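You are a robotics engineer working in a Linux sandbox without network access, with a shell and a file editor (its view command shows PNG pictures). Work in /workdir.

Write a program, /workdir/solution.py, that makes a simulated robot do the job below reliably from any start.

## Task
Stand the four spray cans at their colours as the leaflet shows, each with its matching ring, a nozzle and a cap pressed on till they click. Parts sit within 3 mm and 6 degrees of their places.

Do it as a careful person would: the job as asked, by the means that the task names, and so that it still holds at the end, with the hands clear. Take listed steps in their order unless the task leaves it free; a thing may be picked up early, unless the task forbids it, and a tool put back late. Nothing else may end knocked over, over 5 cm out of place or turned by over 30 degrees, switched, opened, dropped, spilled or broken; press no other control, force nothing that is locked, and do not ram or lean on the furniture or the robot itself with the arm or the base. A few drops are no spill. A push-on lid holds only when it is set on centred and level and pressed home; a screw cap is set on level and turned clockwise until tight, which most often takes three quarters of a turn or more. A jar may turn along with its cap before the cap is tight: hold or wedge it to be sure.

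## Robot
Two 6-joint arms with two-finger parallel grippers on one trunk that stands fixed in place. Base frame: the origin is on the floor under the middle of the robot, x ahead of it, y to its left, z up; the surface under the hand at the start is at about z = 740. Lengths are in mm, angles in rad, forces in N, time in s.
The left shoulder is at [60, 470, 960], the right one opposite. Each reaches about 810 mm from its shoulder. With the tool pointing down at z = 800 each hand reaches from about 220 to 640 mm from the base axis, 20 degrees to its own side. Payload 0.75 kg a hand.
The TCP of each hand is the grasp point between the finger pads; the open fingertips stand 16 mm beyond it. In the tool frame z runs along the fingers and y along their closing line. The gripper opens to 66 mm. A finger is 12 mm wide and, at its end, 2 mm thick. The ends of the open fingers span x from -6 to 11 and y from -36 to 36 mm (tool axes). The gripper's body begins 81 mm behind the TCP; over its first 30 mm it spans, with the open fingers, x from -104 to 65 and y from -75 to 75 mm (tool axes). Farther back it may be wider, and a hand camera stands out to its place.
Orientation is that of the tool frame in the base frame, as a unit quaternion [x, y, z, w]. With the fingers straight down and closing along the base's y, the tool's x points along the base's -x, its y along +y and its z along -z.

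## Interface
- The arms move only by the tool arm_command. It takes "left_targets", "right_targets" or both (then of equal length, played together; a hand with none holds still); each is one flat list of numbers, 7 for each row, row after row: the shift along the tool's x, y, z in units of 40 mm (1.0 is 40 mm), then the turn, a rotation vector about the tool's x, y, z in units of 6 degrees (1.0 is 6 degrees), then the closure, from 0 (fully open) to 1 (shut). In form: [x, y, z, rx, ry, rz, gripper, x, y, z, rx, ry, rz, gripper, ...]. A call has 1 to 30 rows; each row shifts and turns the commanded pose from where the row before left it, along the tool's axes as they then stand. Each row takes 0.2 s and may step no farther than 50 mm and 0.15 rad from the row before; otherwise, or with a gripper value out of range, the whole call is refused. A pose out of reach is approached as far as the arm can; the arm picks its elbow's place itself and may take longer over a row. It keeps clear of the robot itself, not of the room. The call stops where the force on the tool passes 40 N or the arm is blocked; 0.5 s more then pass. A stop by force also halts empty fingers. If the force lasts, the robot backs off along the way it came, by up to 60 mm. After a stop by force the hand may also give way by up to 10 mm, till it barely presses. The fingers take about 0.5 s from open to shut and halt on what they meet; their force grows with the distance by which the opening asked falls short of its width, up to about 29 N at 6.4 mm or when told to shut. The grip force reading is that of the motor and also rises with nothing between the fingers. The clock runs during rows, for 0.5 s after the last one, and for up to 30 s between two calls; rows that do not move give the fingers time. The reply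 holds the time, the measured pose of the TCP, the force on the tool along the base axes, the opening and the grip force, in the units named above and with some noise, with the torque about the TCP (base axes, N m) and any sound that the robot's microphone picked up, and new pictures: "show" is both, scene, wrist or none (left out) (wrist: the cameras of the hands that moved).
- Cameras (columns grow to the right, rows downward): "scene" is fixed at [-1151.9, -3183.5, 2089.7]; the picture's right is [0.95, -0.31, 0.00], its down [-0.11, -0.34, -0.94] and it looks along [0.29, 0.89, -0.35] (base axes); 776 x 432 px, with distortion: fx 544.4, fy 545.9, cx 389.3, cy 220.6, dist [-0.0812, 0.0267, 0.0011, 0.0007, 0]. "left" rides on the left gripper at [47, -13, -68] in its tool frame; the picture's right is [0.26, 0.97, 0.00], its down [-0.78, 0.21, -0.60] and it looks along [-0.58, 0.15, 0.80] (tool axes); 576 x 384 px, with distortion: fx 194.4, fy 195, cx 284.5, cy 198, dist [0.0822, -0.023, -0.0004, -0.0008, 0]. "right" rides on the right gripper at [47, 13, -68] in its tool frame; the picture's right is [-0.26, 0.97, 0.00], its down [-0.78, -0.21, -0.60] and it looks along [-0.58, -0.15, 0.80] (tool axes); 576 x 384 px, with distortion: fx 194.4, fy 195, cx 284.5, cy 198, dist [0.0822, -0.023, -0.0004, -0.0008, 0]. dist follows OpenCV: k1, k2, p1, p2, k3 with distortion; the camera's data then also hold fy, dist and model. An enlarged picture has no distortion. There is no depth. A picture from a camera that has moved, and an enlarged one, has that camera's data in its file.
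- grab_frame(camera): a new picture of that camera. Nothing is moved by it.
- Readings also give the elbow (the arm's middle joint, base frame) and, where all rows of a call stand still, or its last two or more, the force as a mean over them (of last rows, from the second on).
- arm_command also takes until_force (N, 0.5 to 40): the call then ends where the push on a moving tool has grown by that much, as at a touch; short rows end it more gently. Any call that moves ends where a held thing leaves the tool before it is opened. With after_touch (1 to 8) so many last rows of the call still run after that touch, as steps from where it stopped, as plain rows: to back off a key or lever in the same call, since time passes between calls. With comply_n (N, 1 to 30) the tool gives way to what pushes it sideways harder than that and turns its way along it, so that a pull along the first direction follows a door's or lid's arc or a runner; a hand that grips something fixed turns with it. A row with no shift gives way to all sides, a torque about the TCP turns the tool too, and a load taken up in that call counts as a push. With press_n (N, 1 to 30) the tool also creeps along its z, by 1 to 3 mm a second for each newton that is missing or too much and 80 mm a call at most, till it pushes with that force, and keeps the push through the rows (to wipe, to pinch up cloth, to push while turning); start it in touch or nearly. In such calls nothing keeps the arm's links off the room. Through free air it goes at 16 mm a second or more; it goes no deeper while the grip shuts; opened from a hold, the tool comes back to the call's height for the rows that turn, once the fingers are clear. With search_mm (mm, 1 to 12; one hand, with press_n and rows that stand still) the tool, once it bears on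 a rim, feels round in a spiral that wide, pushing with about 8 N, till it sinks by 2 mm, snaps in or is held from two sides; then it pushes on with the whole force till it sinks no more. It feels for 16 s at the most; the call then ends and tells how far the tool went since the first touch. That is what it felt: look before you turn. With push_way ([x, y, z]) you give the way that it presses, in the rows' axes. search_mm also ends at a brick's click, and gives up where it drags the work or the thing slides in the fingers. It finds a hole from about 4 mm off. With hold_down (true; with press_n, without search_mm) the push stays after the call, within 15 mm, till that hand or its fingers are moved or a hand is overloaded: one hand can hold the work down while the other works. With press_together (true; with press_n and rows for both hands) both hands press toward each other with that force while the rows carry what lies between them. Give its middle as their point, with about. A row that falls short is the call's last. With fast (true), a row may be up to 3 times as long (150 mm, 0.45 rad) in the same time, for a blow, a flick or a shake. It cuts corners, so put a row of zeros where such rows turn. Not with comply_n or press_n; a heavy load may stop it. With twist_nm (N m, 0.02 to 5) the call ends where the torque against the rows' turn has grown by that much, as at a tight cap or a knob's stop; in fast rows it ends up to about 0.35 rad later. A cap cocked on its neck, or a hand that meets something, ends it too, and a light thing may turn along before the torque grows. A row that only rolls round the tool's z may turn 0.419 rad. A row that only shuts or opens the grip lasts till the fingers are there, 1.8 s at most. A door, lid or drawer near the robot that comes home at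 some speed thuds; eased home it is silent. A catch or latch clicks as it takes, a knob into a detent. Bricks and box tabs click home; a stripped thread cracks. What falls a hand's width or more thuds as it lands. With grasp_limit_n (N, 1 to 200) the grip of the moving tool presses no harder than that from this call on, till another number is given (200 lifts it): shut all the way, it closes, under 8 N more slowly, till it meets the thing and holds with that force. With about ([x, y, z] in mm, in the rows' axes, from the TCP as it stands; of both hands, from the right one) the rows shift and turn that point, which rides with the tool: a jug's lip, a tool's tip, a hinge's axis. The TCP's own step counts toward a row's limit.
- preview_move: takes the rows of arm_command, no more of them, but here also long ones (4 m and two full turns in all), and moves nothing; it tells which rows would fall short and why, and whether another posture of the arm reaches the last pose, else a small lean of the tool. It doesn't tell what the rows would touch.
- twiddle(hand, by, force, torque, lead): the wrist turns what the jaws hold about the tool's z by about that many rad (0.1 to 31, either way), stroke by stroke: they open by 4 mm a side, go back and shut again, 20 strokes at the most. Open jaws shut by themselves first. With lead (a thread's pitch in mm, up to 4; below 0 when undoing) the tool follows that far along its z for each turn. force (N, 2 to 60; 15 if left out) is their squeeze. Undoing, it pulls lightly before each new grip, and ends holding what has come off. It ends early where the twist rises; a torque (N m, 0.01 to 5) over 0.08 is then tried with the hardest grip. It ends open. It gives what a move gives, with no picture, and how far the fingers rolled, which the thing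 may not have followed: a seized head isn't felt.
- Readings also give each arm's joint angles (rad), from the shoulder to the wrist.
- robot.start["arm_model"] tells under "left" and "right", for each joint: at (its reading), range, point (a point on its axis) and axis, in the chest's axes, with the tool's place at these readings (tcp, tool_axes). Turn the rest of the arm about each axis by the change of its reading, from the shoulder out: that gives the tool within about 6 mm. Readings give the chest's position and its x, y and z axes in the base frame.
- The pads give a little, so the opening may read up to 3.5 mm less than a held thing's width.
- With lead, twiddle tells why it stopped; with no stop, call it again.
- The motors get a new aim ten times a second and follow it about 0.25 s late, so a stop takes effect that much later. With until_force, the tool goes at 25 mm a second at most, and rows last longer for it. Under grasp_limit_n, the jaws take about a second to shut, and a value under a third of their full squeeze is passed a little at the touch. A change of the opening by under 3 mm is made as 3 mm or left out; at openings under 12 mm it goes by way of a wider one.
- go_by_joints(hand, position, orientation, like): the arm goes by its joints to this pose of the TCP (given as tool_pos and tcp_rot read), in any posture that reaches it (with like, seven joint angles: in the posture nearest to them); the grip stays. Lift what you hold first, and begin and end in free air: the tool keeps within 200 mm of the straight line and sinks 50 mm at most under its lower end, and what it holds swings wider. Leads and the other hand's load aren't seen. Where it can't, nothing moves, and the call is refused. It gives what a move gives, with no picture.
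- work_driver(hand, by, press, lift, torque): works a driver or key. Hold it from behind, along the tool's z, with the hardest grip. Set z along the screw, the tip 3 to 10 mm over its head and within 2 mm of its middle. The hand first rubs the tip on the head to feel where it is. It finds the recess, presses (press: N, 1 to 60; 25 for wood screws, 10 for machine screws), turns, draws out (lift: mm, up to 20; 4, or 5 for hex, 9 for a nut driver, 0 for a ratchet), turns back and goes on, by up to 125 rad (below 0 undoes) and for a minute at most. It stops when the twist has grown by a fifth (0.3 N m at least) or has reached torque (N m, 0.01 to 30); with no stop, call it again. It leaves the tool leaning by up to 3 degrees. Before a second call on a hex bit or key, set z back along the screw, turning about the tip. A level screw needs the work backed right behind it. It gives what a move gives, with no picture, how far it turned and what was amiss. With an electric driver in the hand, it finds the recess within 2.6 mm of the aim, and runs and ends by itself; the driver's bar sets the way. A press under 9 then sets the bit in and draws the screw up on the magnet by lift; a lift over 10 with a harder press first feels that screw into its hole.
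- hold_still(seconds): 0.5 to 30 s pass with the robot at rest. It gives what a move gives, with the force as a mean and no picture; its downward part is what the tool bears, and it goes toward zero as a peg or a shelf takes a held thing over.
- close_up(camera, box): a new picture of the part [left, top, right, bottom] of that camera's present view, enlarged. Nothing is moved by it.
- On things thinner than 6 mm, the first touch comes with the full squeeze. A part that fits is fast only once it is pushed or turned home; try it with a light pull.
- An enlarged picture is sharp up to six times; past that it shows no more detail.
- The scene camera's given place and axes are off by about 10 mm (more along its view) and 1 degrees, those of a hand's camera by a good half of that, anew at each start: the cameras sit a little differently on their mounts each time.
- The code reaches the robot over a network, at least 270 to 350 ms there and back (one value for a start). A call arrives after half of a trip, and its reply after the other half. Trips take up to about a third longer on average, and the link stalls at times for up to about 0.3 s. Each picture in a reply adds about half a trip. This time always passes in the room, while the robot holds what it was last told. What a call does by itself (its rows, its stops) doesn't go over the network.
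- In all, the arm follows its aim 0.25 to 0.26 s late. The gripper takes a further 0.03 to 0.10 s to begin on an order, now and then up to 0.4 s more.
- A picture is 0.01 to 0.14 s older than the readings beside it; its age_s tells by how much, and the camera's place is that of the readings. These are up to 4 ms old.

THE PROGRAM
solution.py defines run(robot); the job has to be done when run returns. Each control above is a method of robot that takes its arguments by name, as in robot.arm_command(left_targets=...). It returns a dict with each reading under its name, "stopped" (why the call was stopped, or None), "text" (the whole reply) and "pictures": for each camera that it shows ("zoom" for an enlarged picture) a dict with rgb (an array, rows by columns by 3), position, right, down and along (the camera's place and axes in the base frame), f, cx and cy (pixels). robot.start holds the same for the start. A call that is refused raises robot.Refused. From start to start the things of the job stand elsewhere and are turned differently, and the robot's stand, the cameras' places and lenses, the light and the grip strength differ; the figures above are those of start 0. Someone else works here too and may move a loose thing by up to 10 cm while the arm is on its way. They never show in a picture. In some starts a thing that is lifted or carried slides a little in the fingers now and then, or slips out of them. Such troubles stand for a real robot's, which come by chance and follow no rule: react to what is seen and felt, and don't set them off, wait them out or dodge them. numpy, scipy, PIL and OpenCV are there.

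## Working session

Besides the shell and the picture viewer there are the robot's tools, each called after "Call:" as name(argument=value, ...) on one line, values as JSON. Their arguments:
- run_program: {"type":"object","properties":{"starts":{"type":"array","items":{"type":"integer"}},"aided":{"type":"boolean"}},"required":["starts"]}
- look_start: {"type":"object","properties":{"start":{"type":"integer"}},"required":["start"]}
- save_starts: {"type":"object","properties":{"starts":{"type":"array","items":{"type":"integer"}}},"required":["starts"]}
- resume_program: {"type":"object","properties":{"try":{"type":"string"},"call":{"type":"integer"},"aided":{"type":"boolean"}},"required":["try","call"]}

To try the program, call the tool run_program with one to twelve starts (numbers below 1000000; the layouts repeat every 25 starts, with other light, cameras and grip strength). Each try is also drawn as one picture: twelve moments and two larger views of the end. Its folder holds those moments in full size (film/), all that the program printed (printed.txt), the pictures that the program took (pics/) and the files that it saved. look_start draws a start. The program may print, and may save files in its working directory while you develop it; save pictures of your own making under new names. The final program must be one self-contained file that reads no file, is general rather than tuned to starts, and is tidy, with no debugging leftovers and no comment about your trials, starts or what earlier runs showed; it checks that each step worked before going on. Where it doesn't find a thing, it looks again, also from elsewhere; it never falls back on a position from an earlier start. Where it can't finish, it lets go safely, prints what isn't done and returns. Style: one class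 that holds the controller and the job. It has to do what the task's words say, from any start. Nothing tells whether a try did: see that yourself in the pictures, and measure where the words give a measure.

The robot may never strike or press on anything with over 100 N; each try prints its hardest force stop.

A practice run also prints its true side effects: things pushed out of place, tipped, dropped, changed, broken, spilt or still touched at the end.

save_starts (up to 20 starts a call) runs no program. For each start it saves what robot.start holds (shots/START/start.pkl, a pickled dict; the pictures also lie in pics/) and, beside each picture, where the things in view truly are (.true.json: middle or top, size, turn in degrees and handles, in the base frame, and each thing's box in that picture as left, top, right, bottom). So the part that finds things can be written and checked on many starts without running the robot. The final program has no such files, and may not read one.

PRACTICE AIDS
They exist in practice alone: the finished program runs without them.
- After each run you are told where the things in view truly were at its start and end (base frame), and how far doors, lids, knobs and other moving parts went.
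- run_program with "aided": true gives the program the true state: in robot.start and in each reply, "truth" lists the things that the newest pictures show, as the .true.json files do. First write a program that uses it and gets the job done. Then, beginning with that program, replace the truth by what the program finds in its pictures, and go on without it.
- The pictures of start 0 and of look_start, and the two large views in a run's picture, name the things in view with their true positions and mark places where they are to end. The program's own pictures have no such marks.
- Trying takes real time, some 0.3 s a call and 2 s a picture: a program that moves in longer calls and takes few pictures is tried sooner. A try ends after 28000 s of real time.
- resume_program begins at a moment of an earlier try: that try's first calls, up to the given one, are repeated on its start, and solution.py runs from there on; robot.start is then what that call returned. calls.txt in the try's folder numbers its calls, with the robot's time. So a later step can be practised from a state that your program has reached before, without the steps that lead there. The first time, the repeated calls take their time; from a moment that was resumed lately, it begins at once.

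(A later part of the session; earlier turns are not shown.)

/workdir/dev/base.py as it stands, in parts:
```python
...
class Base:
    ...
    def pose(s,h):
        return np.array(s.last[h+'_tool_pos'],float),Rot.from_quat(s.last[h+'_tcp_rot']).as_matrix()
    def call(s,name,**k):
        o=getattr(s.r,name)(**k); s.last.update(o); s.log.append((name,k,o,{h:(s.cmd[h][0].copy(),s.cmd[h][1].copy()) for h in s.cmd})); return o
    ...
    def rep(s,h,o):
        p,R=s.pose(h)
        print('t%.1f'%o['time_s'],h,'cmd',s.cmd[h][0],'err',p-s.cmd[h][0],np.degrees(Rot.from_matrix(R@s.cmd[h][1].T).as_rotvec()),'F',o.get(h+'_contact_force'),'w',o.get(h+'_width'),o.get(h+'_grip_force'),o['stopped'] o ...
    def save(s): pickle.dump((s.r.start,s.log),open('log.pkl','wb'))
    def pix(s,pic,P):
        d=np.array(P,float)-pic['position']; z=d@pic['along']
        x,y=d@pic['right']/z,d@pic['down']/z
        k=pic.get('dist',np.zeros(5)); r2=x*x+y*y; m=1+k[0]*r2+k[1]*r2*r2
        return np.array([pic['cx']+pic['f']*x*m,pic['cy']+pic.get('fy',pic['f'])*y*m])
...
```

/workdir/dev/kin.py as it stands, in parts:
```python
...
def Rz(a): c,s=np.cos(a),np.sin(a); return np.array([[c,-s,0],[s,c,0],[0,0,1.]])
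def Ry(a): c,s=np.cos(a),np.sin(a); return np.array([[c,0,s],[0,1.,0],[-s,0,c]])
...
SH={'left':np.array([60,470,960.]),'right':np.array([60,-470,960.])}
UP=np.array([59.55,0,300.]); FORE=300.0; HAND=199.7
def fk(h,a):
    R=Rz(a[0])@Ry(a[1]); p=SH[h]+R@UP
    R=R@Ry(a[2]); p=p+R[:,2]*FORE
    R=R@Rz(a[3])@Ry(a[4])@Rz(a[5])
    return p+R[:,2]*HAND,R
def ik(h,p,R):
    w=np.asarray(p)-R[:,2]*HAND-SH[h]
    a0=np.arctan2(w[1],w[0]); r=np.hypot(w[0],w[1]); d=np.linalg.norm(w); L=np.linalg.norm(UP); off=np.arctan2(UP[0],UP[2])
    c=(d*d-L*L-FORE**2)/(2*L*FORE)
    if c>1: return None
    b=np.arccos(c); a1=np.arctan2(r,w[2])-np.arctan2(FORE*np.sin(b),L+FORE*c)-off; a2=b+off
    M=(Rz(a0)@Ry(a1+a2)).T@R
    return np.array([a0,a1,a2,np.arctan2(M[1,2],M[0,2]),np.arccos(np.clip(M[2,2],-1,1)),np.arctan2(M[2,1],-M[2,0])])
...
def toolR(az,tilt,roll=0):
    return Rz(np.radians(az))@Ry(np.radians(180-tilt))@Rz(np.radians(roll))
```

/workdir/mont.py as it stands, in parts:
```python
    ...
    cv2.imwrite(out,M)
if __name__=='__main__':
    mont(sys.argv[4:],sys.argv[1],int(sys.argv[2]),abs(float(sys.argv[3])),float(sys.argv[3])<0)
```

View /tmp/a.png

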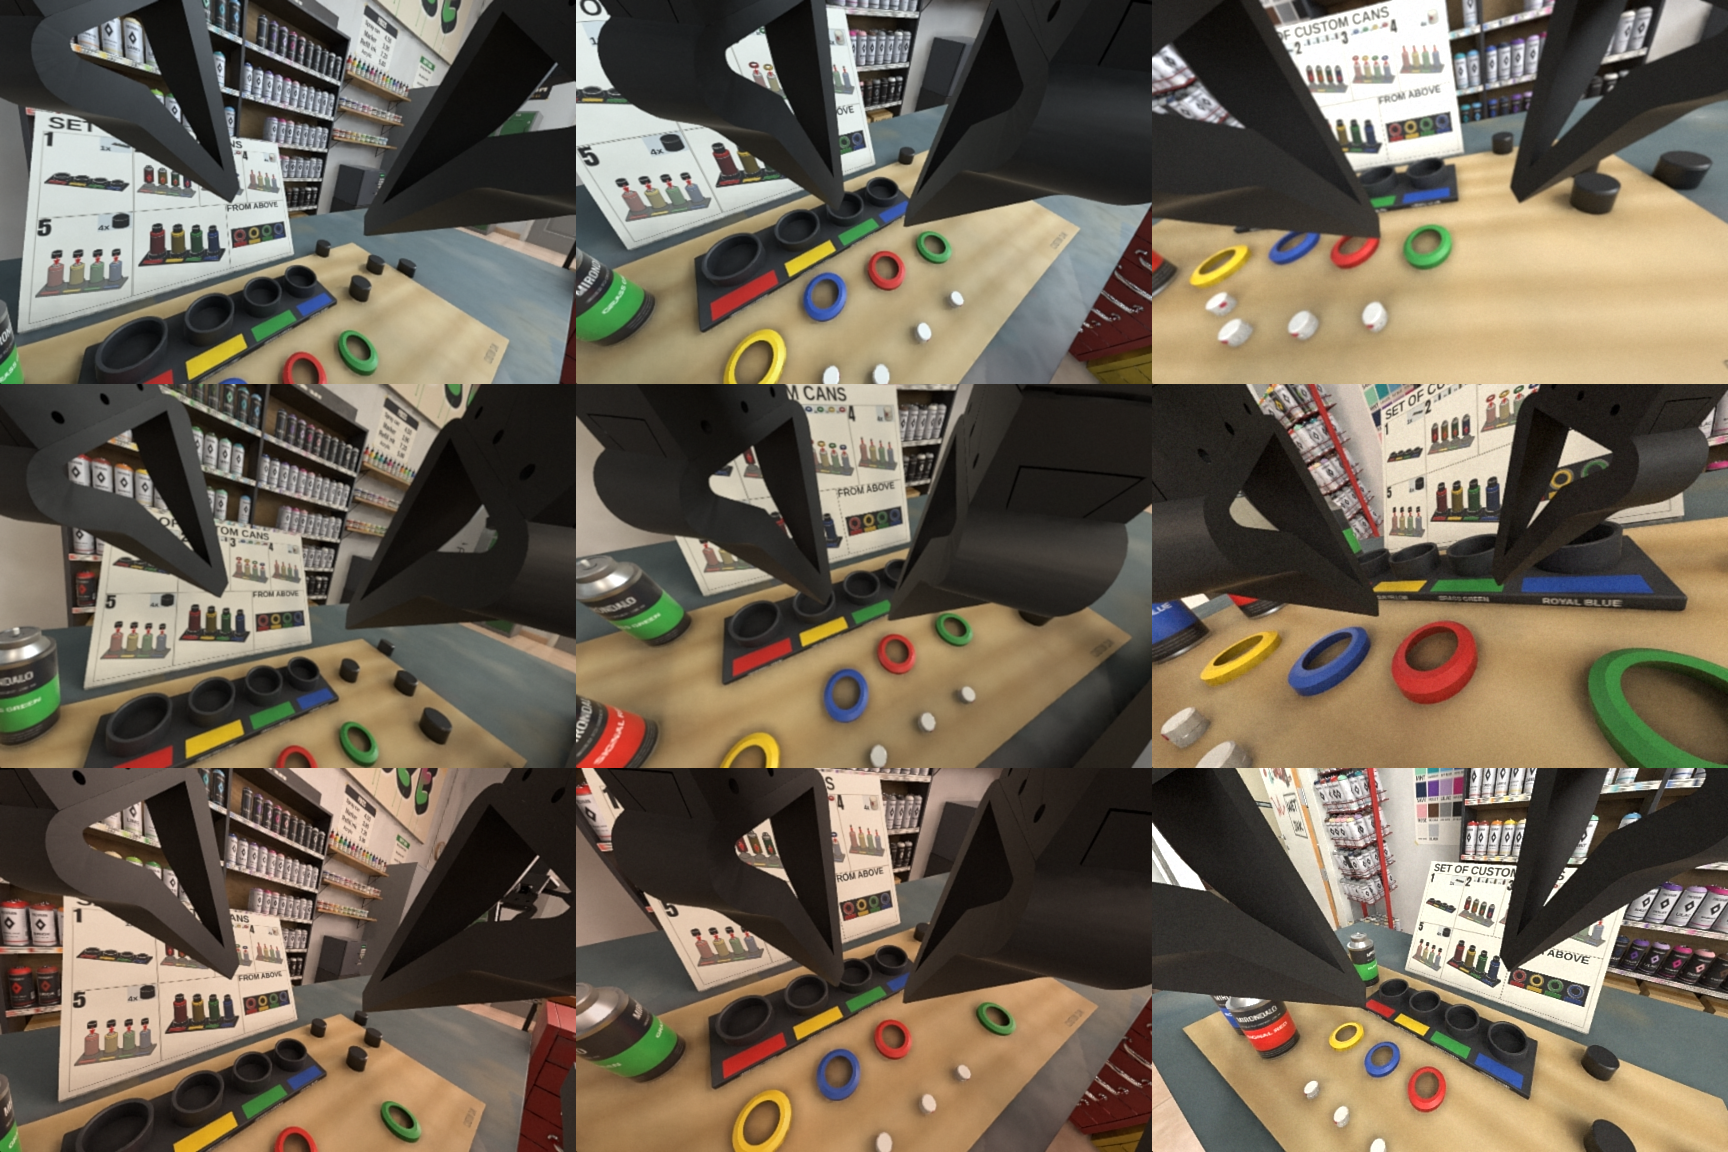

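```bash
cd /workdir; cat > dev/sfm.py <<'E'
import sys,pickle,cv2; sys.path.insert(0,'/workdir/dev')
from kin import *
import scipy.sparse as sp, scipy.sparse.linalg as spl
np.set_printoptions(precision=2,suppress=True,linewidth=200)
def Kof(p): return np.array([[p['f'],0,p['cx']],[0,p.get('fy',p['f']),p['cy']],[0,0,1]])
def norm(p,uv):
    return cv2.undistortPointsIter(np.asarray(uv,float).reshape(-1,1,2),Kof(p),np.array(p.get('dist',np.zeros(5)),float),None,None,(3,30,1e-9)).reshape(-1,2)
def camR(p):
    M=np.c_[p['right'],p['down'],p['along']]; u,s,v=np.linalg.svd(M); return u@v
def skew(v):
    S=np.zeros(v.shape[:-1]+(3,3)); S[...,0,1]=-v[...,2];S[...,0,2]=v[...,1];S[...,1,0]=v[...,2];S[...,1,2]=-v[...,0];S[...,2,0]=-v[...,1];S[...,2,1]=v[...,0]; return S
def tri(Cs,Ds):
    A=np.zeros((3,3));b=np.zeros(3)
    for c,d in zip(Cs,Ds):
        d=d/np.linalg.norm(d);M=np.eye(3)-np.outer(d,d);A+=M;b+=M@c
    return np.linalg.solve(A+1e-9*np.eye(3),b)
def ba(Rs,Cs,X,ci,pi,xy,R0,C0,iters=15,sc=2.0,fix=None):
    nc,npt=len(Rs),len(X)
    for it in range(iters):
        d=X[pi]-Cs[ci]; Rt=Rs[ci].transpose(0,2,1); q=np.einsum('nij,nj->ni',Rt,d)
        z=np.maximum(q[:,2],20); r=(q[:,:2]/z[:,None]-xy)*194
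        e=np.linalg.norm(r,axis=1); w=1/np.sqrt(1+(e/sc)**2)/0.4
        Jp=np.zeros((len(q),2,3));Jp[:,0,0]=Jp[:,1,1]=194/z;Jp[:,:,2]=-194*q[:,:2]/z[:,None]**2
        JX=Jp@Rt*w[:,None,None]; JR=JX@skew(d); J=np.concatenate([JR,-JX,JX],2)
        cols=np.concatenate([6*ci[:,None]+np.arange(6),6*nc+3*pi[:,None]+np.arange(3)],1)
        rows=np.arange(2*len(q)).reshape(-1,2)
        J=sp.csr_matrix((J.ravel(),(np.repeat(rows.ravel(),9),np.repeat(cols,2,0).ravel())),shape=(2*len(q),6*nc+3*npt))
        pw=np.r_[np.tile([1/.1**2]*3+[1/20.**2]*3,nc),np.full(3*npt,1e-7)]
        pr=np.r_[np.c_[Rot.from_matrix(Rs@R0.transpose(0,2,1)).as_rotvec(),Cs-C0].ravel(),np.zeros(3*npt)]
        H=(J.T@J+sp.diags(pw)).tocsc(); H=H+sp.diags(H.diagonal()*1e-6)
        dx=-spl.spsolve(H,J.T@(r*w[:,None]).ravel()+pw*pr)
        dc=dx[:6*nc].reshape(-1,6); Rs=Rot.from_rotvec(dc[:,:3]).as_matrix()@Rs; Cs=Cs+dc[:,3:]; X=X+np.clip(dx[6*nc:].reshape(-1,3),-200,200)
    return Rs,Cs,X,e
if __name__=='__main__':
  for r in sys.argv[1:]:
    V=pickle.load(open(f'/tmp/cal{r}.pkl','rb'))
    V=[v for v in V if v['w']>60]
    sift=cv2.SIFT_create(2500,contrastThreshold=0.02,enable_precise_upscale=True)
    for h in SH:
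        G=np.array([cv2.cvtColor(v['pic']['rgb'],cv2.COLOR_RGB2GRAY) for v in V if v['h']==h])
        m=cv2.morphologyEx((np.percentile(G,85,axis=0)<95).astype('uint8'),cv2.MORPH_OPEN,np.ones((3,3)))
        m=cv2.dilate(m,np.ones((9,9))); cv2.imwrite(f'/tmp/m{r}{h}.png',np.percentile(G,85,axis=0))
        for v in V:
            if v['h']==h:
                kp,de=sift.detectAndCompute(cv2.cvtColor(v['pic']['rgb'],cv2.COLOR_RGB2GRAY),(1-m)*255)
                v['xy']=norm(v['pic'],[k.pt for k in kp]); de=np.sqrt(de/de.sum(1,keepdims=True)); v['de']=de
    R0=np.array([camR(v['pic']) for v in V]);C0=np.array([v['pic']['position'] for v in V])
    par={}
    def find(a):
        while par.setdefault(a,a)!=a: par[a]=par[par[a]];a=par[a]
        return a
    for i in range(len(V)):
        for j in range(i):
            S=V[i]['de']@V[j]['de'].T; b=S.argmax(1); s1=S.max(1); mut=S.argmax(0)[b]==np.arange(len(b)); S[np.arange(len(b)),b]=0
            ok=np.where(mut&(np.sqrt(np.maximum(2-2*s1,0))<.72*np.sqrt(2-2*S.max(1))))[0]
            if len(ok)<20: continue
            E,m=cv2.findEssentialMat(V[i]['xy'][ok],V[j]['xy'][b[ok]],np.eye(3),cv2.RANSAC,.999,0.8/194)
            if m is None or m.sum()<18: continue
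            for k in ok[m.ravel()>0]: par[find((i,k))]=find((j,b[k]))
    T={}
    for a in list(par): T.setdefault(find(a),[]).append(a)
    X=[];ci=[];pi=[];xy=[]
    for t in T.values():
        if len(t)<4 or len({a for a,_ in t})<len(t): continue
        D=np.array([R0[a]@np.r_[V[a]['xy'][k],1] for a,k in t]);C=C0[[a for a,_ in t]]
        x=tri(C,D); dd=(x-C); 
        if (np.einsum('ij,ij->i',dd,D)/np.linalg.norm(dd,axis=1)/np.linalg.norm(D,axis=1)).min()<np.cos(.12) or np.linalg.norm(dd,axis=1).min()<80: continue
        for a,k in t: ci.append(a);pi.append(len(X));xy.append(V[a]['xy'][k])
        X.append(x)
    X,ci,pi,xy=map(np.array,(X,ci,pi,xy))
    Rs,Cs,X,e=ba(R0,C0,X,ci,pi,xy,R0,C0,15,3.)
    Rs,Cs,X,e=ba(Rs,Cs,X,ci,pi,xy,R0,C0,15,.5)
    print(r,len(X),len(ci),np.median(e),np.bincount(ci[e<1],minlength=len(V)))
    for i,v in enumerate(V): v['Rc']=Rs[i];v['C']=Cs[i];v['n']=(e[ci==i]<1).sum(); del v['de']
    pickle.dump((V,X),open(f'/tmp/sfm{r}.pkl','wb'))
E
time python3 dev/sfm.py 0 4 9
```

```text
0 1441 10119 0.2297501919776549 [237 318 155 344  64 211  93 185 255 210 229 130 277 179  82 308  97 180  41 160 194 263  77  76 331 198 191 184  18 154 168 106 108  22 158 140 128 157  69 193 197 231 172  39 208 237 228  34  69
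  98 190  50 191  22 197 208]
4 1058 7006 0.2173692780576656 [ 79 202 180 210  52 116 106 151 101 213 204 127 183 115 113 237 107 161 119 138 182 119  33  56 119 115 201 205  77 151   0  58 102  65  99  37 141  93  97  57  31  22 208  63  57  21 114 171 123
 178   0 151 157   5 119 114]
9 1322 8860 0.22178310232511816 [176 264 146 238  53 157  82 213 241 113 174 153 107 202 150  74 204  63 189 152  42 134  97 171 217  54 164 166  83 255  68 197 106 214  60 137 207  68  66 152 149 174 118  52 103  23 191  38 287
 152  87 110 270  34 189 180][ WARN:0@0.426] global loadsave.cpp:1063 imwrite_ Unsupported depth image for selected encoder is fallbacked to CV_8U.

real	3m48.734s
user	4m49.139s
sys	0m5.679s
```

```bash
cd /workdir; cat > dev/fitm.py <<'E'
import sys,pickle; sys.path.insert(0,'/workdir/dev')
from sfm import *
from scipy.optimize import least_squares
def frames(h,a):
    R=Rz(a[0]); P=[SH[h]];A=[R[:,2]]
    P.append(SH[h]);A.append(R[:,1]); R=R@Ry(a[1]); p=SH[h]+R@UP
    P.append(p);A.append(R[:,1]); R=R@Ry(a[2]); p=p+R[:,2]*FORE
    P.append(p);A.append(R[:,2]); R=R@Rz(a[3]); P.append(p);A.append(R[:,1]); R=R@Ry(a[4]); P.append(p);A.append(R[:,2]); R=R@Rz(a[5])
    return np.array(P),np.array(A),p+R[:,2]*HAND,R
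def grav(h,a):
    P,A,t,R=frames(h,a)
    ms=[(0.79,P[1]+(P[2]-P[1])*.65,1),(0.32,P[2]+(P[3]-P[2])*.35,2),(0.41,P[2]+(P[3]-P[2])*.85,3),(0.7,P[4]+R@np.array([-12,0,85]),5)]
    return np.array([sum(m*9.81*np.cross(c-P[j],[0,0,-1])@A[j]/1000 for m,c,k in ms if k>=j) for j in range(6)])
def model(h,v,x,mode):
    a=v['a']+x[:6]*.01
    if 's' in mode: a=a+x[12:18]*.01*v['g']
    if 'b' in mode: a=a+x[18:24]*.01*np.tanh(v['g']/.05)
    if 'd' in mode: a=a+x[24:30]*.01*v['dir']
    if 'k' in mode: a=a+x[30:36]*.01*(v['a']-v['am'])
    p,R=fk(h,a)
    return p+R@(v['mp']+x[6:9]),R@Rot.from_rotvec(x[9:12]*.01).as_matrix()@v['mR']
def load(r):
    V,X=pickle.load(open(f'/tmp/sfm{r}.pkl','rb'))
    for h in SH:
        W=[v for v in V if v['h']==h]
        mp=np.mean([v['R'].T@(v['pic']['position']-v['P']) for v in W],0); mR=Rot.from_matrix([v['R'].T@camR(v['pic']) for v in W]).mean().as_matrix()
        prev=None
        for v in W:
            R=camR(v['pic'])@mR.T; v['a']=ik(h,v['pic']['position']-R@mp,R)
            if v['a'] is None: v['a']=v['q']
            v['mp']=mp;v['mR']=mR;v['g']=grav(h,v['a']); v['dir']=np.zeros(6) if prev is None else np.sign(v['a']-prev); prev=v['a']
        am=np.mean([v['a'] for v in W],0)
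        for v in W: v['am']=am
    return V,X
def fit(V,mode):
    N=36
    def res(x,full=False):
        G=Rot.from_rotvec(x[:3]*.01).as_matrix(); out=[]
        for v in V:
            k=7+N*(v['h']=='right'); C,R=model(v['h'],v,x[k:k+N],mode)
            out.append(np.r_[(G@(v['C']-[500,0,900])*(1+x[6]*.01)+[500,0,900]+x[3:6]-C)/1.,np.degrees(Rot.from_matrix(G@v['Rc']@R.T).as_rotvec())/.2])
        if full: return np.array(out)*[1,1,1,.2,.2,.2]
        return np.r_[np.ravel(out),x/10]
    s=least_squares(res,np.zeros(7+2*N),loss='soft_l1',max_nfev=12)
    return s.x,res(s.x,True)
if __name__=='__main__':
  for r in sys.argv[1:]:
    V,X=load(r); V=[v for v in V if v['n']>70]
    for mode in ['','s','sb','sd','sk']:
        x,e=fit(V,mode)
        print(r,mode,'rms',np.sqrt((e**2).mean(0)),'G',x[:7])
        if mode in('','s','sd','sb'):
          for k in (7,43): print('     off',x[k:k+6]*.573,'mount',x[k+6:k+12],*(['sag',x[k+12:k+18]] if 's' in mode else []),*([x[k+24:k+30]*.573] if 'd' in mode else []),*([x[k+18:k+24]*.573] if 'b' in mode else []))
E
time python3 dev/fitm.py 0 4 9
```

```text
0  rms [0.29 0.43 0.37 0.04 0.05 0.05] G [ 0.5   0.63  0.12  3.7   7.64 -0.08  1.11]
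     off [ 1.04 -0.13  0.06 -2.22 -0.49  2.2 ] mount [ 2.81  4.09 -3.69 -0.04  1.32  1.47]
     off [-0.02  0.14 -0.28  0.95 -1.2  -0.84] mount [-0.54  1.19  1.15 -0.74  0.61 -2.11]
0 s rms [0.25 0.38 0.35 0.04 0.05 0.04] G [0.52 0.58 0.17 3.76 7.83 0.28 1.08]
     off [ 1.06 -0.26  0.04 -2.18 -0.46  2.17] mount [ 2.89  3.94 -3.72 -0.03  1.39  1.48] sag [ 0.    0.02  0.02 -0.28 -0.39  0.33]
     off [-0.    0.3  -0.74  0.91 -1.28 -0.82] mount [-0.64  1.24  0.96 -0.78  0.63 -2.12] sag [ 0.   -0.04  0.23 -0.42  0.35 -2.82]
0 sb rms [0.25 0.38 0.35 0.04 0.05 0.04] G [0.52 0.57 0.17 3.78 7.84 0.27 1.08]
     off [ 1.06 -0.13  0.02 -2.18 -0.52  2.17] mount [ 2.88  3.94 -3.71 -0.04  1.38  1.48] sag [ 0.    0.02  0.02 -0.3  -0.45  0.  ] [-0.   -0.13  0.02  0.    0.07  0.04]
     off [-0.    0.15 -0.38  0.91 -1.17 -0.82] mount [-0.64  1.25  1.   -0.79  0.62 -2.11] sag [-0.   -0.04  0.23 -0.35  0.37 -0.03] [ 0.    0.15 -0.38 -0.   -0.11 -0.27]
0 sd rms [0.25 0.38 0.35 0.04 0.05 0.04] G [0.51 0.58 0.17 3.71 7.83 0.22 1.1 ]
     off [ 1.06 -0.26  0.02 -2.19 -0.47  2.18] mount [ 2.92  3.94 -3.67 -0.03  1.39  1.48] sag [ 0.    0.02  0.04 -0.38 -0.41  0.27] [ 0.01  0.01 -0.    0.   -0.01  0.01]
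     off [-0.    0.3  -0.75  0.9  -1.26 -0.82] mount [-0.62  1.27  0.97 -0.79  0.63 -2.13] sag [ 0.   -0.04  0.24 -0.51  0.22 -2.52] [ 0.    0.   -0.   -0.02 -0.02 -0.01]
0 sk rms [0.23 0.32 0.34 0.04 0.05 0.04] G [ 0.51  0.6   0.12  3.07  7.37 -0.07  1.08]
4  rms [0.41 0.41 0.61 0.05 0.05 0.04] G [ -0.93   2.94  -0.82  -8.72 -11.66   0.     1.28]
     off [-0.03  0.21  0.41 -1.37 -0.1  -1.82] mount [ -0.87  -3.76 -10.29   0.11   0.17  -1.22]
     off [-0.34  0.37  0.03  0.45  1.17  1.4 ] mount [ 12.17   1.04 -14.43  -0.04  -0.35   3.43]
4 s rms [0.4  0.47 0.65 0.06 0.05 0.03] G [ -0.85   2.95  -0.84  -8.73 -11.67  -0.52   1.29]
     off [-0.03  0.27  0.41 -1.33 -0.1  -1.83] mount [ -0.74  -3.87 -10.24   0.13   0.24  -1.22] sag [-0.   -0.01  0.   -0.57 -0.36  0.07]
     off [-0.43  0.92 -0.21  0.43  1.16  1.47] mount [ 12.61   1.68 -14.62  -0.18  -0.4    3.23] sag [-0.   -0.11  0.11  0.34 -0.23  0.5 ]
4 sb rms [0.4  0.44 0.62 0.05 0.05 0.03] G [ -0.87   2.94  -0.85  -8.69 -11.82  -0.13   1.29]
     off [-0.04  0.13  0.18 -1.33 -0.12 -1.82] mount [ -0.68  -3.9  -10.32   0.12   0.29  -1.21] sag [ 0.   -0.01  0.    0.38 -0.39  0.  ] [-0.    0.13  0.18 -0.07  0.02  0.05]
     off [-0.41  0.36 -0.05  0.41  0.55  1.46] mount [ 12.54   1.48 -14.55  -0.13  -0.33   3.28] sag [ 0.   -0.08  0.07 -0.27 -0.13  0.01] [-0.    0.36 -0.05  0.04  0.58  0.11]
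4 sd rms [0.42 0.38 0.6  0.05 0.05 0.04] G [ -0.87   2.94  -0.81  -8.49 -11.78  -0.13   1.32]
     off [-0.03  0.27  0.37 -1.33 -0.09 -1.83] mount [ -0.77  -3.88 -10.41   0.11   0.27  -1.22] sag [ 0.   -0.01  0.   -0.56 -0.37 -0.25] [ 0.01 -0.   -0.    0.01  0.    0.01]
     off [-0.36  0.78 -0.2   0.46  1.1   1.43] mount [ 12.32   0.99 -14.48  -0.08  -0.32   3.33] sag [-0.   -0.09  0.13  0.1  -0.03  1.31] [-0.01  0.02  0.02  0.02  0.03  0.01]
4 sk rms [0.32 0.46 0.58 0.04 0.05 0.04] G [ -0.87   2.92  -0.85  -9.53 -11.11  -0.41   1.09]
9  rms [0.6  0.7  0.77 0.06 0.08 0.05] G [-0.43 -1.44  1.61  2.78  3.3   0.54  1.95]
     off [ 0.61 -0.34  0.24 -2.49 -0.17  1.39] mount [ 1.87  1.6  -2.63 -0.02 -1.12  1.44]
     off [ 0.83 -0.39  1.01 -2.3  -2.02 -1.67] mount [ 2.53 -0.74  0.82 -0.6  -0.62 -2.23]
9 s rms [1.22 1.18 1.13 0.21 0.2  0.21] G [-0.16 -1.01  1.3   0.02  0.34  0.33  1.11]
     off [ 0.25 -0.23 -0.05 -1.91  0.01  0.97] mount [ 0.31  0.61 -0.43  0.73 -0.15  1.38] sag [ 0.   -0.03  0.01  0.   -0.42 -0.01]
     off [ 0.68 -0.18  0.22 -1.75 -1.73 -1.65] mount [ 0.86 -0.3   0.2  -0.55 -1.77 -2.62] sag [ 0.   -0.11  0.72  0.05 -0.29 -0.01]
9 sb rms [1.3  1.3  1.09 0.19 0.26 0.27] G [-0.07 -1.04  1.29 -0.01  0.36  0.29  1.16]
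     off [ 0.23 -0.17 -0.04 -1.86  0.03  0.95] mount [ 0.27  0.58 -0.42  0.71 -0.1   1.36] sag [ 0.   -0.01  0.04 -0.01 -0.4  -0.01] [-0.   -0.17 -0.04 -0.02 -0.02 -0.06]
     off [ 0.67 -0.16  0.23 -1.78 -1.44 -1.58] mount [ 0.85 -0.26  0.16 -0.45 -1.51 -2.53] sag [-0.   -0.1   0.71  0.03 -0.13 -0.01] [-0.   -0.16  0.23  0.16 -0.73 -0.12]
9 sd rms [1.18 1.47 1.17 0.29 0.24 0.33] G [-0.12 -0.84  1.13 -0.19  0.17  0.34  0.85]
     off [ 0.19 -0.14 -0.05 -1.56  0.04  0.91] mount [ 0.15  0.54 -0.34  1.36  0.27  1.31] sag [-0.   -0.04 -0.05  0.04 -0.21 -0.01] [-0.06 -0.08 -0.08 -0.    0.17 -0.12]
     off [ 0.65 -0.06  0.15 -1.6  -1.5  -1.6 ] mount [ 0.63 -0.25  0.26 -0.48 -1.88 -2.6 ] sag [-0.   -0.13  0.68 -0.01 -0.27 -0.01] [-0.04  0.06  0.06  0.04  0.02  0.05]
9 sk rms [1.22 1.28 1.16 0.26 0.23 0.28] G [-0.18 -0.85  1.18 -0.19  0.25  0.37  0.92]
real	0m58.393s
user	1m11.342s
sys	0m0.370s
```

```bash
cd /workdir; cat > dev/ex3.py <<'E'
def run(robot):
    b=Base(robot)
    rng=np.random.default_rng(2)
    def sync(h,P,R):
        a=ik(h,np.array(P,float),R); s=-1 if h=='left' else 1
        o=b.call('go_by_joints',hand=h,position=[float(x) for x in P],orientation=[float(x) for x in Rot.from_matrix(R).as_quat()],like=[s*a[0],a[1],0,a[2],s*a[3],a[4],s*a[5]])
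        b.cmd[h]=(np.array(P,float),R); b.rep(h,o)
    sync('left',[300,470,1050],toolR(0,10))
    sync('right',[300,-470,1050],toolR(0,10))
    for h,P,R in (('right',[520,-60,980],toolR(40,35)),('right',[380,-250,880],toolR(30,10)),('left',[560,20,980],toolR(-35,48))):
        s=1 if h=='left' else -1
        sync(h,P,R)
        for i in range(3): b.call('hold_still',seconds=20); b.rep(h,b.last)
        a0=ik(h,np.array(P,float),R)
        for i in range(60):
            a=ik(h,*b.pose(h)); u=rng.normal(size=6)*np.radians([.4,1,.8,.8,.7,.8])-0.3*(a-a0)
            n=int(rng.integers(1,6))
            rows=b.rows(h,*fk(h,a+u),n=1)+[[0]*7]*(n-1)
            mid=b.cmd[h]
            if i%2: rows+=b.rows(h,*fk(h,a+u*.3),n=1)
            b.call('arm_command',**{h+'_targets':[float(x) for r in rows for x in r]})
        sync(h,[300,s*470,1050],toolR(0,10))
    b.save()
E
cat dev/base.py dev/kin.py dev/ex3.py > solution.py
```

```text
(no output)
```

Call:
run_program(starts=[0,9], aided=true)

```text
start 0: the program crashed; ended at 474 s after 189 calls; force stops 0; side effects: none; picture: runs/008_start0/film.png
truly, at the start (base frame, mm): can stand middle [550.0, -52.0, 764.0], turned -89.0 degrees; red spray can middle [425.0, 151.0, 813.0], turned 81.0 degrees; yellow spray can middle [531.0, 386.0, 805.0], turned 2.0 degrees; green spray can middle [559.0, 176.0, 813.0], turned 90.0 degrees; blue spray can middle [445.0, 259.0, 813.0], turned -10.0 degrees; red colour ring middle [445.0, -95.0, 754.0], turned -89.0 degrees; white nozzle middle [393.0, 15.0, 755.0], turned -21.0 degrees; black safety cap middle [503.0, -277.0, 763.0], turned 88.0 degrees; yellow colour ring middle [443.0, 71.0, 754.0], turned -89.0 degrees; white nozzle middle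 [367.0, -25.0, 755.0], turned -89.0 degrees; black safety cap middle [503.0, -465.0, 755.0], turned 21.0 degrees; green colour ring middle [434.0, -181.0, 754.0], turned 12.0 degrees; white nozzle middle [368.0, -85.0, 755.0], turned -89.0 degrees; black safety cap middle [636.0, -305.0, 763.0], turned -48.0 degrees; blue colour ring middle [461.0, -10.0, 754.0], turned 95.0 degrees; white nozzle middle [369.0, -145.0, 755.0], turned -89.0 degrees
truly, at the end (base frame, mm): can stand middle [550.0, -52.0, 764.0], turned -89.0 degrees; red spray can middle [425.0, 151.0, 813.0], turned 81.0 degrees; yellow spray can middle [531.0, 386.0, 805.0], turned 2.0 degrees; green spray can middle [559.0, 176.0, 813.0], turned 90.0 degrees; blue spray can middle [445.0, 259.0, 813.0], turned -10.0 degrees; red colour ring middle [445.0, -95.0, 754.0], turned -89.0 degrees; white nozzle middle [393.0, 15.0, 755.0], turned -21.0 degrees; black safety cap middle [503.0, -277.0, 763.0], turned 88.0 degrees; yellow colour ring middle [443.0, 71.0, 754.0], turned -89.0 degrees; white nozzle middle [367.0, -25.0, 755.0], turned -89.0 degrees; black safety cap middle [503.0, -465.0, 755.0], turned 21.0 degrees; green colour ring middle [434.0, -181.0, 754.0], turned 12.0 degrees; white nozzle middle [368.0, -85.0, 755.0], turned -89.0 degrees; black safety cap middle [636.0, -305.0, 763.0], turned -48.0 degrees; blue colour ring middle [461.0, -10.0, 754.0], turned 95.0 degrees; white nozzle middle [369.0, -145.0, 755.0], turned -89.0 degrees
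0. -470. 1050.] err [ 1.   0.8 -3.8] [ 0.01  1.28 -0.11] F [3.6, 0.5, 2.9] w 66.0 0.1  
t6.0 right cmd [520. -60. 980.] err [ -3.   -4.1 -11. ] [-1.14  1.19 -0.1 ] F [-5.9, -5.2, -0.3] w 66.0 0.1  
t26.9 right cmd [520. -60. 980.] err [ -1.2  -1.5 -10.9] [-0.88  0.78 -0.08] F [-1.0, -2.1, -0.3] w 66.0 0.0  
t47.8 right cmd [520. -60. 980.] err [ -1.   -1.1 -12.5] [-0.93  0.91 -0.1 ] F [-1.8, -1.8, 0.1] w 66.0 0.1  
t68.6 right cmd [520. -60. 980.] err [ -1.   -1.  -13.7] [-1.13  0.84 -0.17] F [-0.3, -0.1, 0.6] w 66.0 0.2  
t165.7 right cmd [ 300. -470. 1050.] err [ 3.4  0.3 -3.9] [-0.35  0.71  0.08] F [5.0, 1.9, 2.2] w 66.0 0.0  
t167.5 right cmd [ 380. -250.  880.] err [-4.8 -4.8 -4.3] [-0.67  1.04 -0.37] F [-3.9, -3.0, 0.9] w 66.0 0.1  
t188.4 right cmd [ 380. -250.  880.] err [-2.4 -1.6 -4.3] [-0.43  0.51 -0.13] F [-0.4, -1.1, 1.0] w 66.0 0.0  
t209.3 right cmd [ 380. -250.  880.] err [-2.4 -1.3 -5. ] [-0.5   0.72 -0.01] F [-1.3, -0.6, -0.4] w 66.0 0.0  
t230.1 right cmd [ 380. -250.  880.] err [-2.3 -1.5 -5.7] [-0.61  0.69 -0.02] F [-0.3, -0.7, -0.3] w 66.0 0.0  
t325.0 right cmd [ 300. -470. 1050.] err [ 3.   0.1 -3.7] [-0.36  0.71  0.2 ] F [4.2, -0.3, 2.7] w 66.0 0.1  
t327.4 left cmd [560.  20. 980.] err [ -2.1   3.7 -12.5] [1.17 1.11 0.32] F [-5.8, 6.7, 0.5] w 66.0 0.2  
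t348.2 left cmd [560.  20. 980.] err [ -1.    1.4 -12.4] [0.89 0.77 0.11] F [-1.2, 2.5, 0.6] w 66.0 0.1  
t369.1 left cmd [560.  20. 980.] err [ -1.1   1.  -14.3] [1.03 0.73 0.06] F [-2.2, 0.9, 0.7] w 66.0 0.1  
t390.0 left cmd [560.  20. 980.] err [ -1.    0.9 -15.6] [1.11 0.97 0.06] F [-1.0, 0.6, -0.4] w 66.0 0.0  
Traceback (most recent call last):
  File "solution.py", line 95, in run
    b.call('arm_command',**{h+'_targets':[float(x) for r in rows for x in r]})
    ~~~~~~^^^^^^^^^^^^^^^^^^^^^^^^^^^^^^^^^^^^^^^^^^^^^^^^^^^^^^^^^^^^^^^^^^^^
  File "solution.py", line 16, in call
    o=getattr(s.r,name)(**k); s.last.update(o); s.log.append((name,k,o,{h:(s.cmd[h][0].copy(),s.cmd[h][1].copy()) for h in s.cmd})); return o
Refused: row 1 steps farther than a row can; nothing moved

start 9: the program crashed; ended at 462 s after 189 calls; force stops 0; side effects: none; picture: runs/008_start9/film.png
truly, at the start (base frame, mm): can stand middle [490.0, -50.0, 764.0], turned -90.0 degrees; red spray can middle [324.0, 155.0, 813.0], turned -115.0 degrees; yellow spray can middle [457.0, 272.0, 813.0], turned -97.0 degrees; green spray can middle [511.0, 165.0, 813.0], turned 120.0 degrees; blue spray can middle [326.0, 236.0, 813.0], turned 70.0 degrees; red colour ring middle [385.0, -91.0, 754.0], turned -90.0 degrees; white nozzle middle [308.0, 40.0, 755.0], turned -90.0 degrees; black safety cap middle [433.0, -293.0, 763.0], turned 52.0 degrees; yellow colour ring middle [385.0, 75.0, 754.0], turned -90.0 degrees; white nozzle middle [308.0, -20.0, 755.0], turned -90.0 degrees; black safety cap middle [455.0, -398.0, 763.0], turned -42.0 degrees; green colour ring middle [332.0, -253.0, 754.0], turned 151.0 degrees; white nozzle middle [308.0, -80.0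, 755.0], turned -90.0 degrees; black safety cap middle [542.0, -295.0, 763.0], turned -118.0 degrees; blue colour ring middle [385.0, -8.0, 754.0], turned -90.0 degrees; white nozzle middle [308.0, -140.0, 755.0], turned -90.0 degrees
truly, at the end (base frame, mm): can stand middle [490.0, -50.0, 764.0], turned -90.0 degrees; red spray can middle [324.0, 155.0, 813.0], turned -115.0 degrees; yellow spray can middle [457.0, 272.0, 813.0], turned -97.0 degrees; green spray can middle [511.0, 165.0, 813.0], turned 120.0 degrees; blue spray can middle [326.0, 236.0, 813.0], turned 70.0 degrees; red colour ring middle [385.0, -91.0, 754.0], turned -90.0 degrees; white nozzle middle [308.0, 40.0, 755.0], turned -90.0 degrees; black safety cap middle [433.0, -293.0, 763.0], turned 52.0 degrees; yellow colour ring middle [385.0, 75.0, 754.0], turned -90.0 degrees; white nozzle middle [308.0, -20.0, 755.0], turned -90.0 degrees; black safety cap middle [455.0, -398.0, 763.0], turned -42.0 degrees; green colour ring middle [332.0, -253.0, 754.0], turned 151.0 degrees; white nozzle middle [308.0, -80.0, 755.0], turned -90.0 degrees; black safety cap middle [542.0, -295.0, 763.0], turned -118.0 degrees; blue colour ring middle [385.0, -8.0, 754.0], turned -90.0 degrees; white nozzle middle [308.0, -140.0, 755.0], turned -90.0 degrees
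300. -470. 1050.] err [ 1.   1.4 -4. ] [0.1  1.17 0.12] F [4.0, 1.1, 2.2] w 66.1 0.1  
t6.1 right cmd [520. -60. 980.] err [ -2.7  -3.9 -10.3] [-1.06  1.6  -0.04] F [-5.5, -4.8, -0.3] w 66.1 0.0  
t26.9 right cmd [520. -60. 980.] err [ -1.3  -0.9 -10.9] [-0.8   1.2  -0.01] F [0.2, 0.0, 0.2] w 66.1 0.0  
t47.7 right cmd [520. -60. 980.] err [ -0.9  -1.  -12.4] [-0.83  1.3  -0.  ] F [-0.9, -0.4, 0.6] w 66.1 0.1  
t68.5 right cmd [520. -60. 980.] err [ -1.   -0.9 -13.4] [-0.9   1.16 -0.05] F [-0.9, -0.3, 0.7] w 66.1 0.0  
t161.4 right cmd [ 300. -470. 1050.] err [ 3.6  1.  -4.3] [-0.11  0.82 -0.01] F [5.4, 0.1, 1.1] w 66.1 0.1  
t163.2 right cmd [ 380. -250.  880.] err [-4.1 -4.2 -3.4] [-0.55  0.95 -0.12] F [-4.4, -3.0, 0.5] w 66.1 0.0  
t184.0 right cmd [ 380. -250.  880.] err [-2.4 -1.6 -3.9] [-0.37  0.64  0.11] F [-0.9, -0.6, 0.7] w 66.1 0.2  
t204.8 right cmd [ 380. -250.  880.] err [-2.2 -1.4 -4.8] [-0.37  0.64  0.11] F [-0.5, -1.2, -0.1] w 66.1 0.1  
t225.6 right cmd [ 380. -250.  880.] err [-2.6 -1.5 -5.5] [-0.4   0.75  0.11] F [-0.6, 0.0, 0.7] w 66.1 0.1  
t316.3 right cmd [ 300. -470. 1050.] err [ 3.3  1.8 -4.8] [-0.13  1.05  0.22] F [5.1, 1.4, 2.2] w 66.1 0.0  
t318.6 left cmd [560.  20. 980.] err [ -2.6   3.9 -12.5] [1.46 1.39 0.16] F [-6.5, 7.4, -0.8] w 66.1 0.2  
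t339.4 left cmd [560.  20. 980.] err [ -1.3   1.2 -11.9] [1.14 1.07 0.05] F [-2.2, 2.7, 0.8] w 66.1 0.0  
t360.2 left cmd [560.  20. 980.] err [ -1.3   1.1 -14.2] [ 1.22  1.16 -0.07] F [-0.4, 1.6, -0.2] w 66.1 0.0  
t381.0 left cmd [560.  20. 980.] err [ -1.1   1.  -15.8] [ 1.39  1.37 -0.02] F [-0.3, 0.7, 0.2] w 66.1 0.1  
Traceback (most recent call last):
  File "solution.py", line 95, in run
    b.call('arm_command',**{h+'_targets':[float(x) for r in rows for x in r]})
    ~~~~~~^^^^^^^^^^^^^^^^^^^^^^^^^^^^^^^^^^^^^^^^^^^^^^^^^^^^^^^^^^^^^^^^^^^^
  File "solution.py", line 16, in call
    o=getattr(s.r,name)(**k); s.last.update(o); s.log.append((name,k,o,{h:(s.cmd[h][0].copy(),s.cmd[h][1].copy()) for h in s.cmd})); return o
Refused: row 1 steps farther than a row can; nothing moved
```

```bash
cd /workdir; python3 - <<'E'
s=open('dev/ex3.py').read()
s=s.replace("; b.rep(h,o)","").replace("for i in range(3): b.call('hold_still',seconds=20); b.rep(h,b.last)","for i in range(2): b.call('hold_still',seconds=15)")
s=s.replace("n=int(rng.integers(1,6))","n=int(rng.integers(1,6))\n            if np.linalg.norm(fk(h,a+u)[0]-b.cmd[h][0])>48: continue")
s=s.replace("u=rng.normal(size=6)*np.radians([.4,1,.8,.8,.7,.8])-0.3*(a-a0)","u=rng.normal(size=6)*np.radians([.4,1,.8,.8,.7,.8])-0.3*(a-a0)-[0,.012,.004,0,0,0]")
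s=s.replace("('left',[560,20,980],toolR(-35,48))","('left',[560,20,980],toolR(-35,48)),('left',[330,400,950],toolR(-35,5))")
open('dev/ex3.py','w').write(s)
E
cat dev/base.py dev/kin.py dev/ex3.py > solution.py
```

```text
(no output)
```

Call:
run_program(starts=[0,34], aided=true)

```text
start 0: the program ran to its end; ended at 522 s after 257 calls; force stops 0; side effects: none; picture: runs/009_start0/film.png
truly, at the start (base frame, mm): can stand middle [550.0, -52.0, 764.0], turned -89.0 degrees; red spray can middle [425.0, 151.0, 813.0], turned 81.0 degrees; yellow spray can middle [531.0, 386.0, 805.0], turned 2.0 degrees; green spray can middle [559.0, 176.0, 813.0], turned 90.0 degrees; blue spray can middle [445.0, 259.0, 813.0], turned -10.0 degrees; red colour ring middle [445.0, -95.0, 754.0], turned -89.0 degrees; white nozzle middle [393.0, 15.0, 755.0], turned -21.0 degrees; black safety cap middle [503.0, -277.0, 763.0], turned 88.0 degrees; yellow colour ring middle [443.0, 71.0, 754.0], turned -89.0 degrees; white nozzle middle [367.0, -25.0, 755.0], turned -89.0 degrees; black safety cap middle [503.0, -465.0, 755.0], turned 21.0 degrees; green colour ring middle [434.0, -181.0, 754.0], turned 12.0 degrees; white nozzle middle [368.0, -85.0, 755.0], turned -89.0 degrees; black safety cap middle [636.0, -305.0, 763.0], turned -48.0 degrees; blue colour ring middle [461.0, -10.0, 754.0], turned 95.0 degrees; white nozzle middle [369.0, -145.0, 755.0], turned -89.0 degrees
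truly, at the end (base frame, mm): can stand middle [550.0, -52.0, 764.0], turned -89.0 degrees; red spray can middle [425.0, 151.0, 813.0], turned 81.0 degrees; yellow spray can middle [531.0, 386.0, 805.0], turned 2.0 degrees; green spray can middle [559.0, 176.0, 813.0], turned 90.0 degrees; blue spray can middle [445.0, 259.0, 813.0], turned -10.0 degrees; red colour ring middle [445.0, -95.0, 754.0], turned -89.0 degrees; white nozzle middle [393.0, 15.0, 755.0], turned -21.0 degrees; black safety cap middle [503.0, -277.0, 763.0], turned 88.0 degrees; yellow colour ring middle [443.0, 71.0, 754.0], turned -89.0 degrees; white nozzle middle [367.0, -25.0, 755.0], turned -89.0 degrees; black safety cap middle [503.0, -465.0, 755.0], turned 21.0 degrees; green colour ring middle [434.0, -181.0, 754.0], turned 12.0 degrees; white nozzle middle [368.0, -85.0, 755.0], turned -89.0 degrees; black safety cap middle [636.0, -305.0, 763.0], turned -48.0 degrees; blue colour ring middle [461.0, -10.0, 754.0], turned 95.0 degrees; white nozzle middle [369.0, -145.0, 755.0], turned -89.0 degrees

start 34: the program ran to its end; ended at 523 s after 257 calls; force stops 0; side effects: none; picture: runs/009_start34/film.png
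truly, at the start (base frame, mm): can stand middle [490.0, -50.0, 764.0], turned -90.0 degrees; red spray can middle [324.0, 155.0, 813.0], turned -115.0 degrees; yellow spray can middle [457.0, 272.0, 813.0], turned -97.0 degrees; green spray can middle [511.0, 165.0, 813.0], turned 120.0 degrees; blue spray can middle [326.0, 236.0, 813.0], turned 70.0 degrees; red colour ring middle [385.0, -91.0, 754.0], turned -90.0 degrees; white nozzle middle [308.0, 40.0, 755.0], turned -90.0 degrees; black safety cap middle [433.0, -293.0, 763.0], turned 52.0 degrees; yellow colour ring middle [385.0, 75.0, 754.0], turned -90.0 degrees; white nozzle middle [308.0, -20.0, 755.0], turned -90.0 degrees; black safety cap middle [455.0, -398.0, 763.0], turned -42.0 degrees; green colour ring middle [332.0, -253.0, 754.0], turned 151.0 degrees; white nozzle middle [308.0, -80.0, 755.0], turned -90.0 degrees; black safety cap middle [542.0, -295.0, 763.0], turned -118.0 degrees; blue colour ring middle [385.0, -8.0, 754.0], turned -90.0 degrees; white nozzle middle [308.0, -140.0, 755.0], turned -90.0 degrees
truly, at the end (base frame, mm): can stand middle [490.0, -50.0, 764.0], turned -90.0 degrees; red spray can middle [324.0, 155.0, 813.0], turned -115.0 degrees; yellow spray can middle [457.0, 272.0, 813.0], turned -97.0 degrees; green spray can middle [511.0, 165.0, 813.0], turned 120.0 degrees; blue spray can middle [326.0, 236.0, 813.0], turned 70.0 degrees; red colour ring middle [385.0, -91.0, 754.0], turned -90.0 degrees; white nozzle middle [308.0, 40.0, 755.0], turned -90.0 degrees; black safety cap middle [433.0, -293.0, 763.0], turned 52.0 degrees; yellow colour ring middle [385.0, 75.0, 754.0], turned -90.0 degrees; white nozzle middle [308.0, -20.0, 755.0], turned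 -90.0 degrees; black safety cap middle [455.0, -398.0, 763.0], turned -42.0 degrees; green colour ring middle [332.0, -253.0, 754.0], turned 151.0 degrees; white nozzle middle [308.0, -80.0, 755.0], turned -90.0 degrees; black safety cap middle [542.0, -295.0, 763.0], turned -118.0 degrees; blue colour ring middle [385.0, -8.0, 754.0], turned -90.0 degrees; white nozzle middle [308.0, -140.0, 755.0], turned -90.0 degrees
```

```bash
cd /workdir; cat > dev/fitf.py <<'E'
import sys,pickle; sys.path.insert(0,'/workdir/dev')
from fitm import *
def getdata(r):
    st,log=pickle.load(open(f'runs/{r}/log.pkl','rb'))
    D=[];state={}
    for n,k,o,cmd in log:
        meas={h:ik(h,np.array(o[h+'_tool_pos']),Rot.from_quat(o[h+'_tcp_rot']).as_matrix()) for h in SH}
        if n=='go_by_joints':
            h=k['hand']; c=(np.array(k['position']),Rot.from_quat(k['orientation']).as_matrix()); cur=h
        elif n=='hold_still':
            D.append(dict(q0=q,cs=[ik(cur,*c)],T=o['time_s']-t,q1=meas[cur],g=grav(cur,q),h=cur))
        else:
            rows=np.array(k[cur+'_targets']).reshape(-1,7); cs=[ik(cur,*c)]
            for rw in rows:
                c=(c[0]+c[1]@rw[:3]*40,c[1]@Rot.from_rotvec(rw[3:6]*np.radians(6)).as_matrix()); cs.append(ik(cur,*c))
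            D.append(dict(q0=q,cs=cs,T=o['time_s']-t,q1=meas[cur],g=grav(cur,q),h=cur))
        q=meas[cur];t=o['time_s']
    return D
NS=120
def prep(D,j,delay):
    A=[];dt=[]
    for d in D:
        n=len(d['cs'])-1; t=np.linspace(0,d['T'],NS); t0=d['T']-.5-.2*n-delay*0
        A.append(np.interp(t-t0-delay,np.arange(n+1)*.2,[c[j] for c in d['cs']])); dt.append(t[1])
    return np.array(A),np.array(dt)
def sim(D,j,x):
    de,t1,t2,s,delay=x
    A,dt=prep(D,j,delay); q=np.array([d['q0'][j] for d in D]); g=np.array([d['g'][j] for d in D])
    de=np.radians(de)
    for i in range(NS):
        e=A[:,i]+s*.01*g-q; ec=np.clip(e,-de,de); q=q+ec*(1-np.exp(-dt/t1))+(e-ec)*(1-np.exp(-dt/t2))
    return np.degrees(q-[d['q1'][j] for d in D])
if __name__=='__main__':
  for r in sys.argv[1:]:
    D=getdata(r); print(r,len(D),np.median([d['T']-.2*(len(d['cs'])-1) for d in D]))
    for j in range(6):
        s=least_squares(lambda x:sim(D,j,x),[.5,5,.2,0.1,.1],bounds=([0,.1,.02,-9,0],[3,100,2,9,.5]),loss='soft_l1',f_scale=.1,diff_step=1e-3)
        print(j,'delta,t1,t2,sag,delay',np.round(s.x,3),'rms',s.fun.std().round(3),'g',np.ptp([d['g'][j] for d in D]).round(2),np.mean([d['g'][j] for d in D]).round(2))
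E
python3 dev/fitf.py 009_start0 009_start34
```

```text
009_start0 247 0.8999999999999999
0 delta,t1,t2,sag,delay [ 0.07 18.78  0.16  2.56  0.  ] rms 0.134 g 0.0 0.0
1 delta,t1,t2,sag,delay [ 1.03 43.59  0.16  0.32  0.  ] rms 0.183 g 5.64 6.06
2 delta,t1,t2,sag,delay [ 0.36 16.18  0.24  0.17  0.  ] rms 0.268 g 1.0 3.42
3 delta,t1,t2,sag,delay [0.13 2.02 0.02 1.5  0.02] rms 0.201 g 0.15 0.0
4 delta,t1,t2,sag,delay [0.31 3.38 0.03 0.87 0.09] rms 0.236 g 0.38 0.28
5 delta,t1,t2,sag,delay [ 0.39  0.76  0.02 -9.    0.  ] rms 0.269 g 0.01 -0.0
009_start34 247 0.8999999999999986
0 delta,t1,t2,sag,delay [0.32 0.92 0.02 0.1  0.  ] rms 0.11 g 0.0 0.0
1 delta,t1,t2,sag,delay [ 1.11 40.36  0.13  0.32  0.  ] rms 0.164 g 5.61 6.05
2 delta,t1,t2,sag,delay [0.53 3.6  0.08 0.19 0.  ] rms 0.262 g 0.98 3.43
3 delta,t1,t2,sag,delay [0.17 1.25 0.06 2.4  0.01] rms 0.199 g 0.15 0.0
4 delta,t1,t2,sag,delay [0.36 1.18 0.16 0.61 0.  ] rms 0.219 g 0.37 0.28
5 delta,t1,t2,sag,delay [0.22 0.89 0.19 9.   0.  ] rms 0.246 g 0.01 -0.0
```

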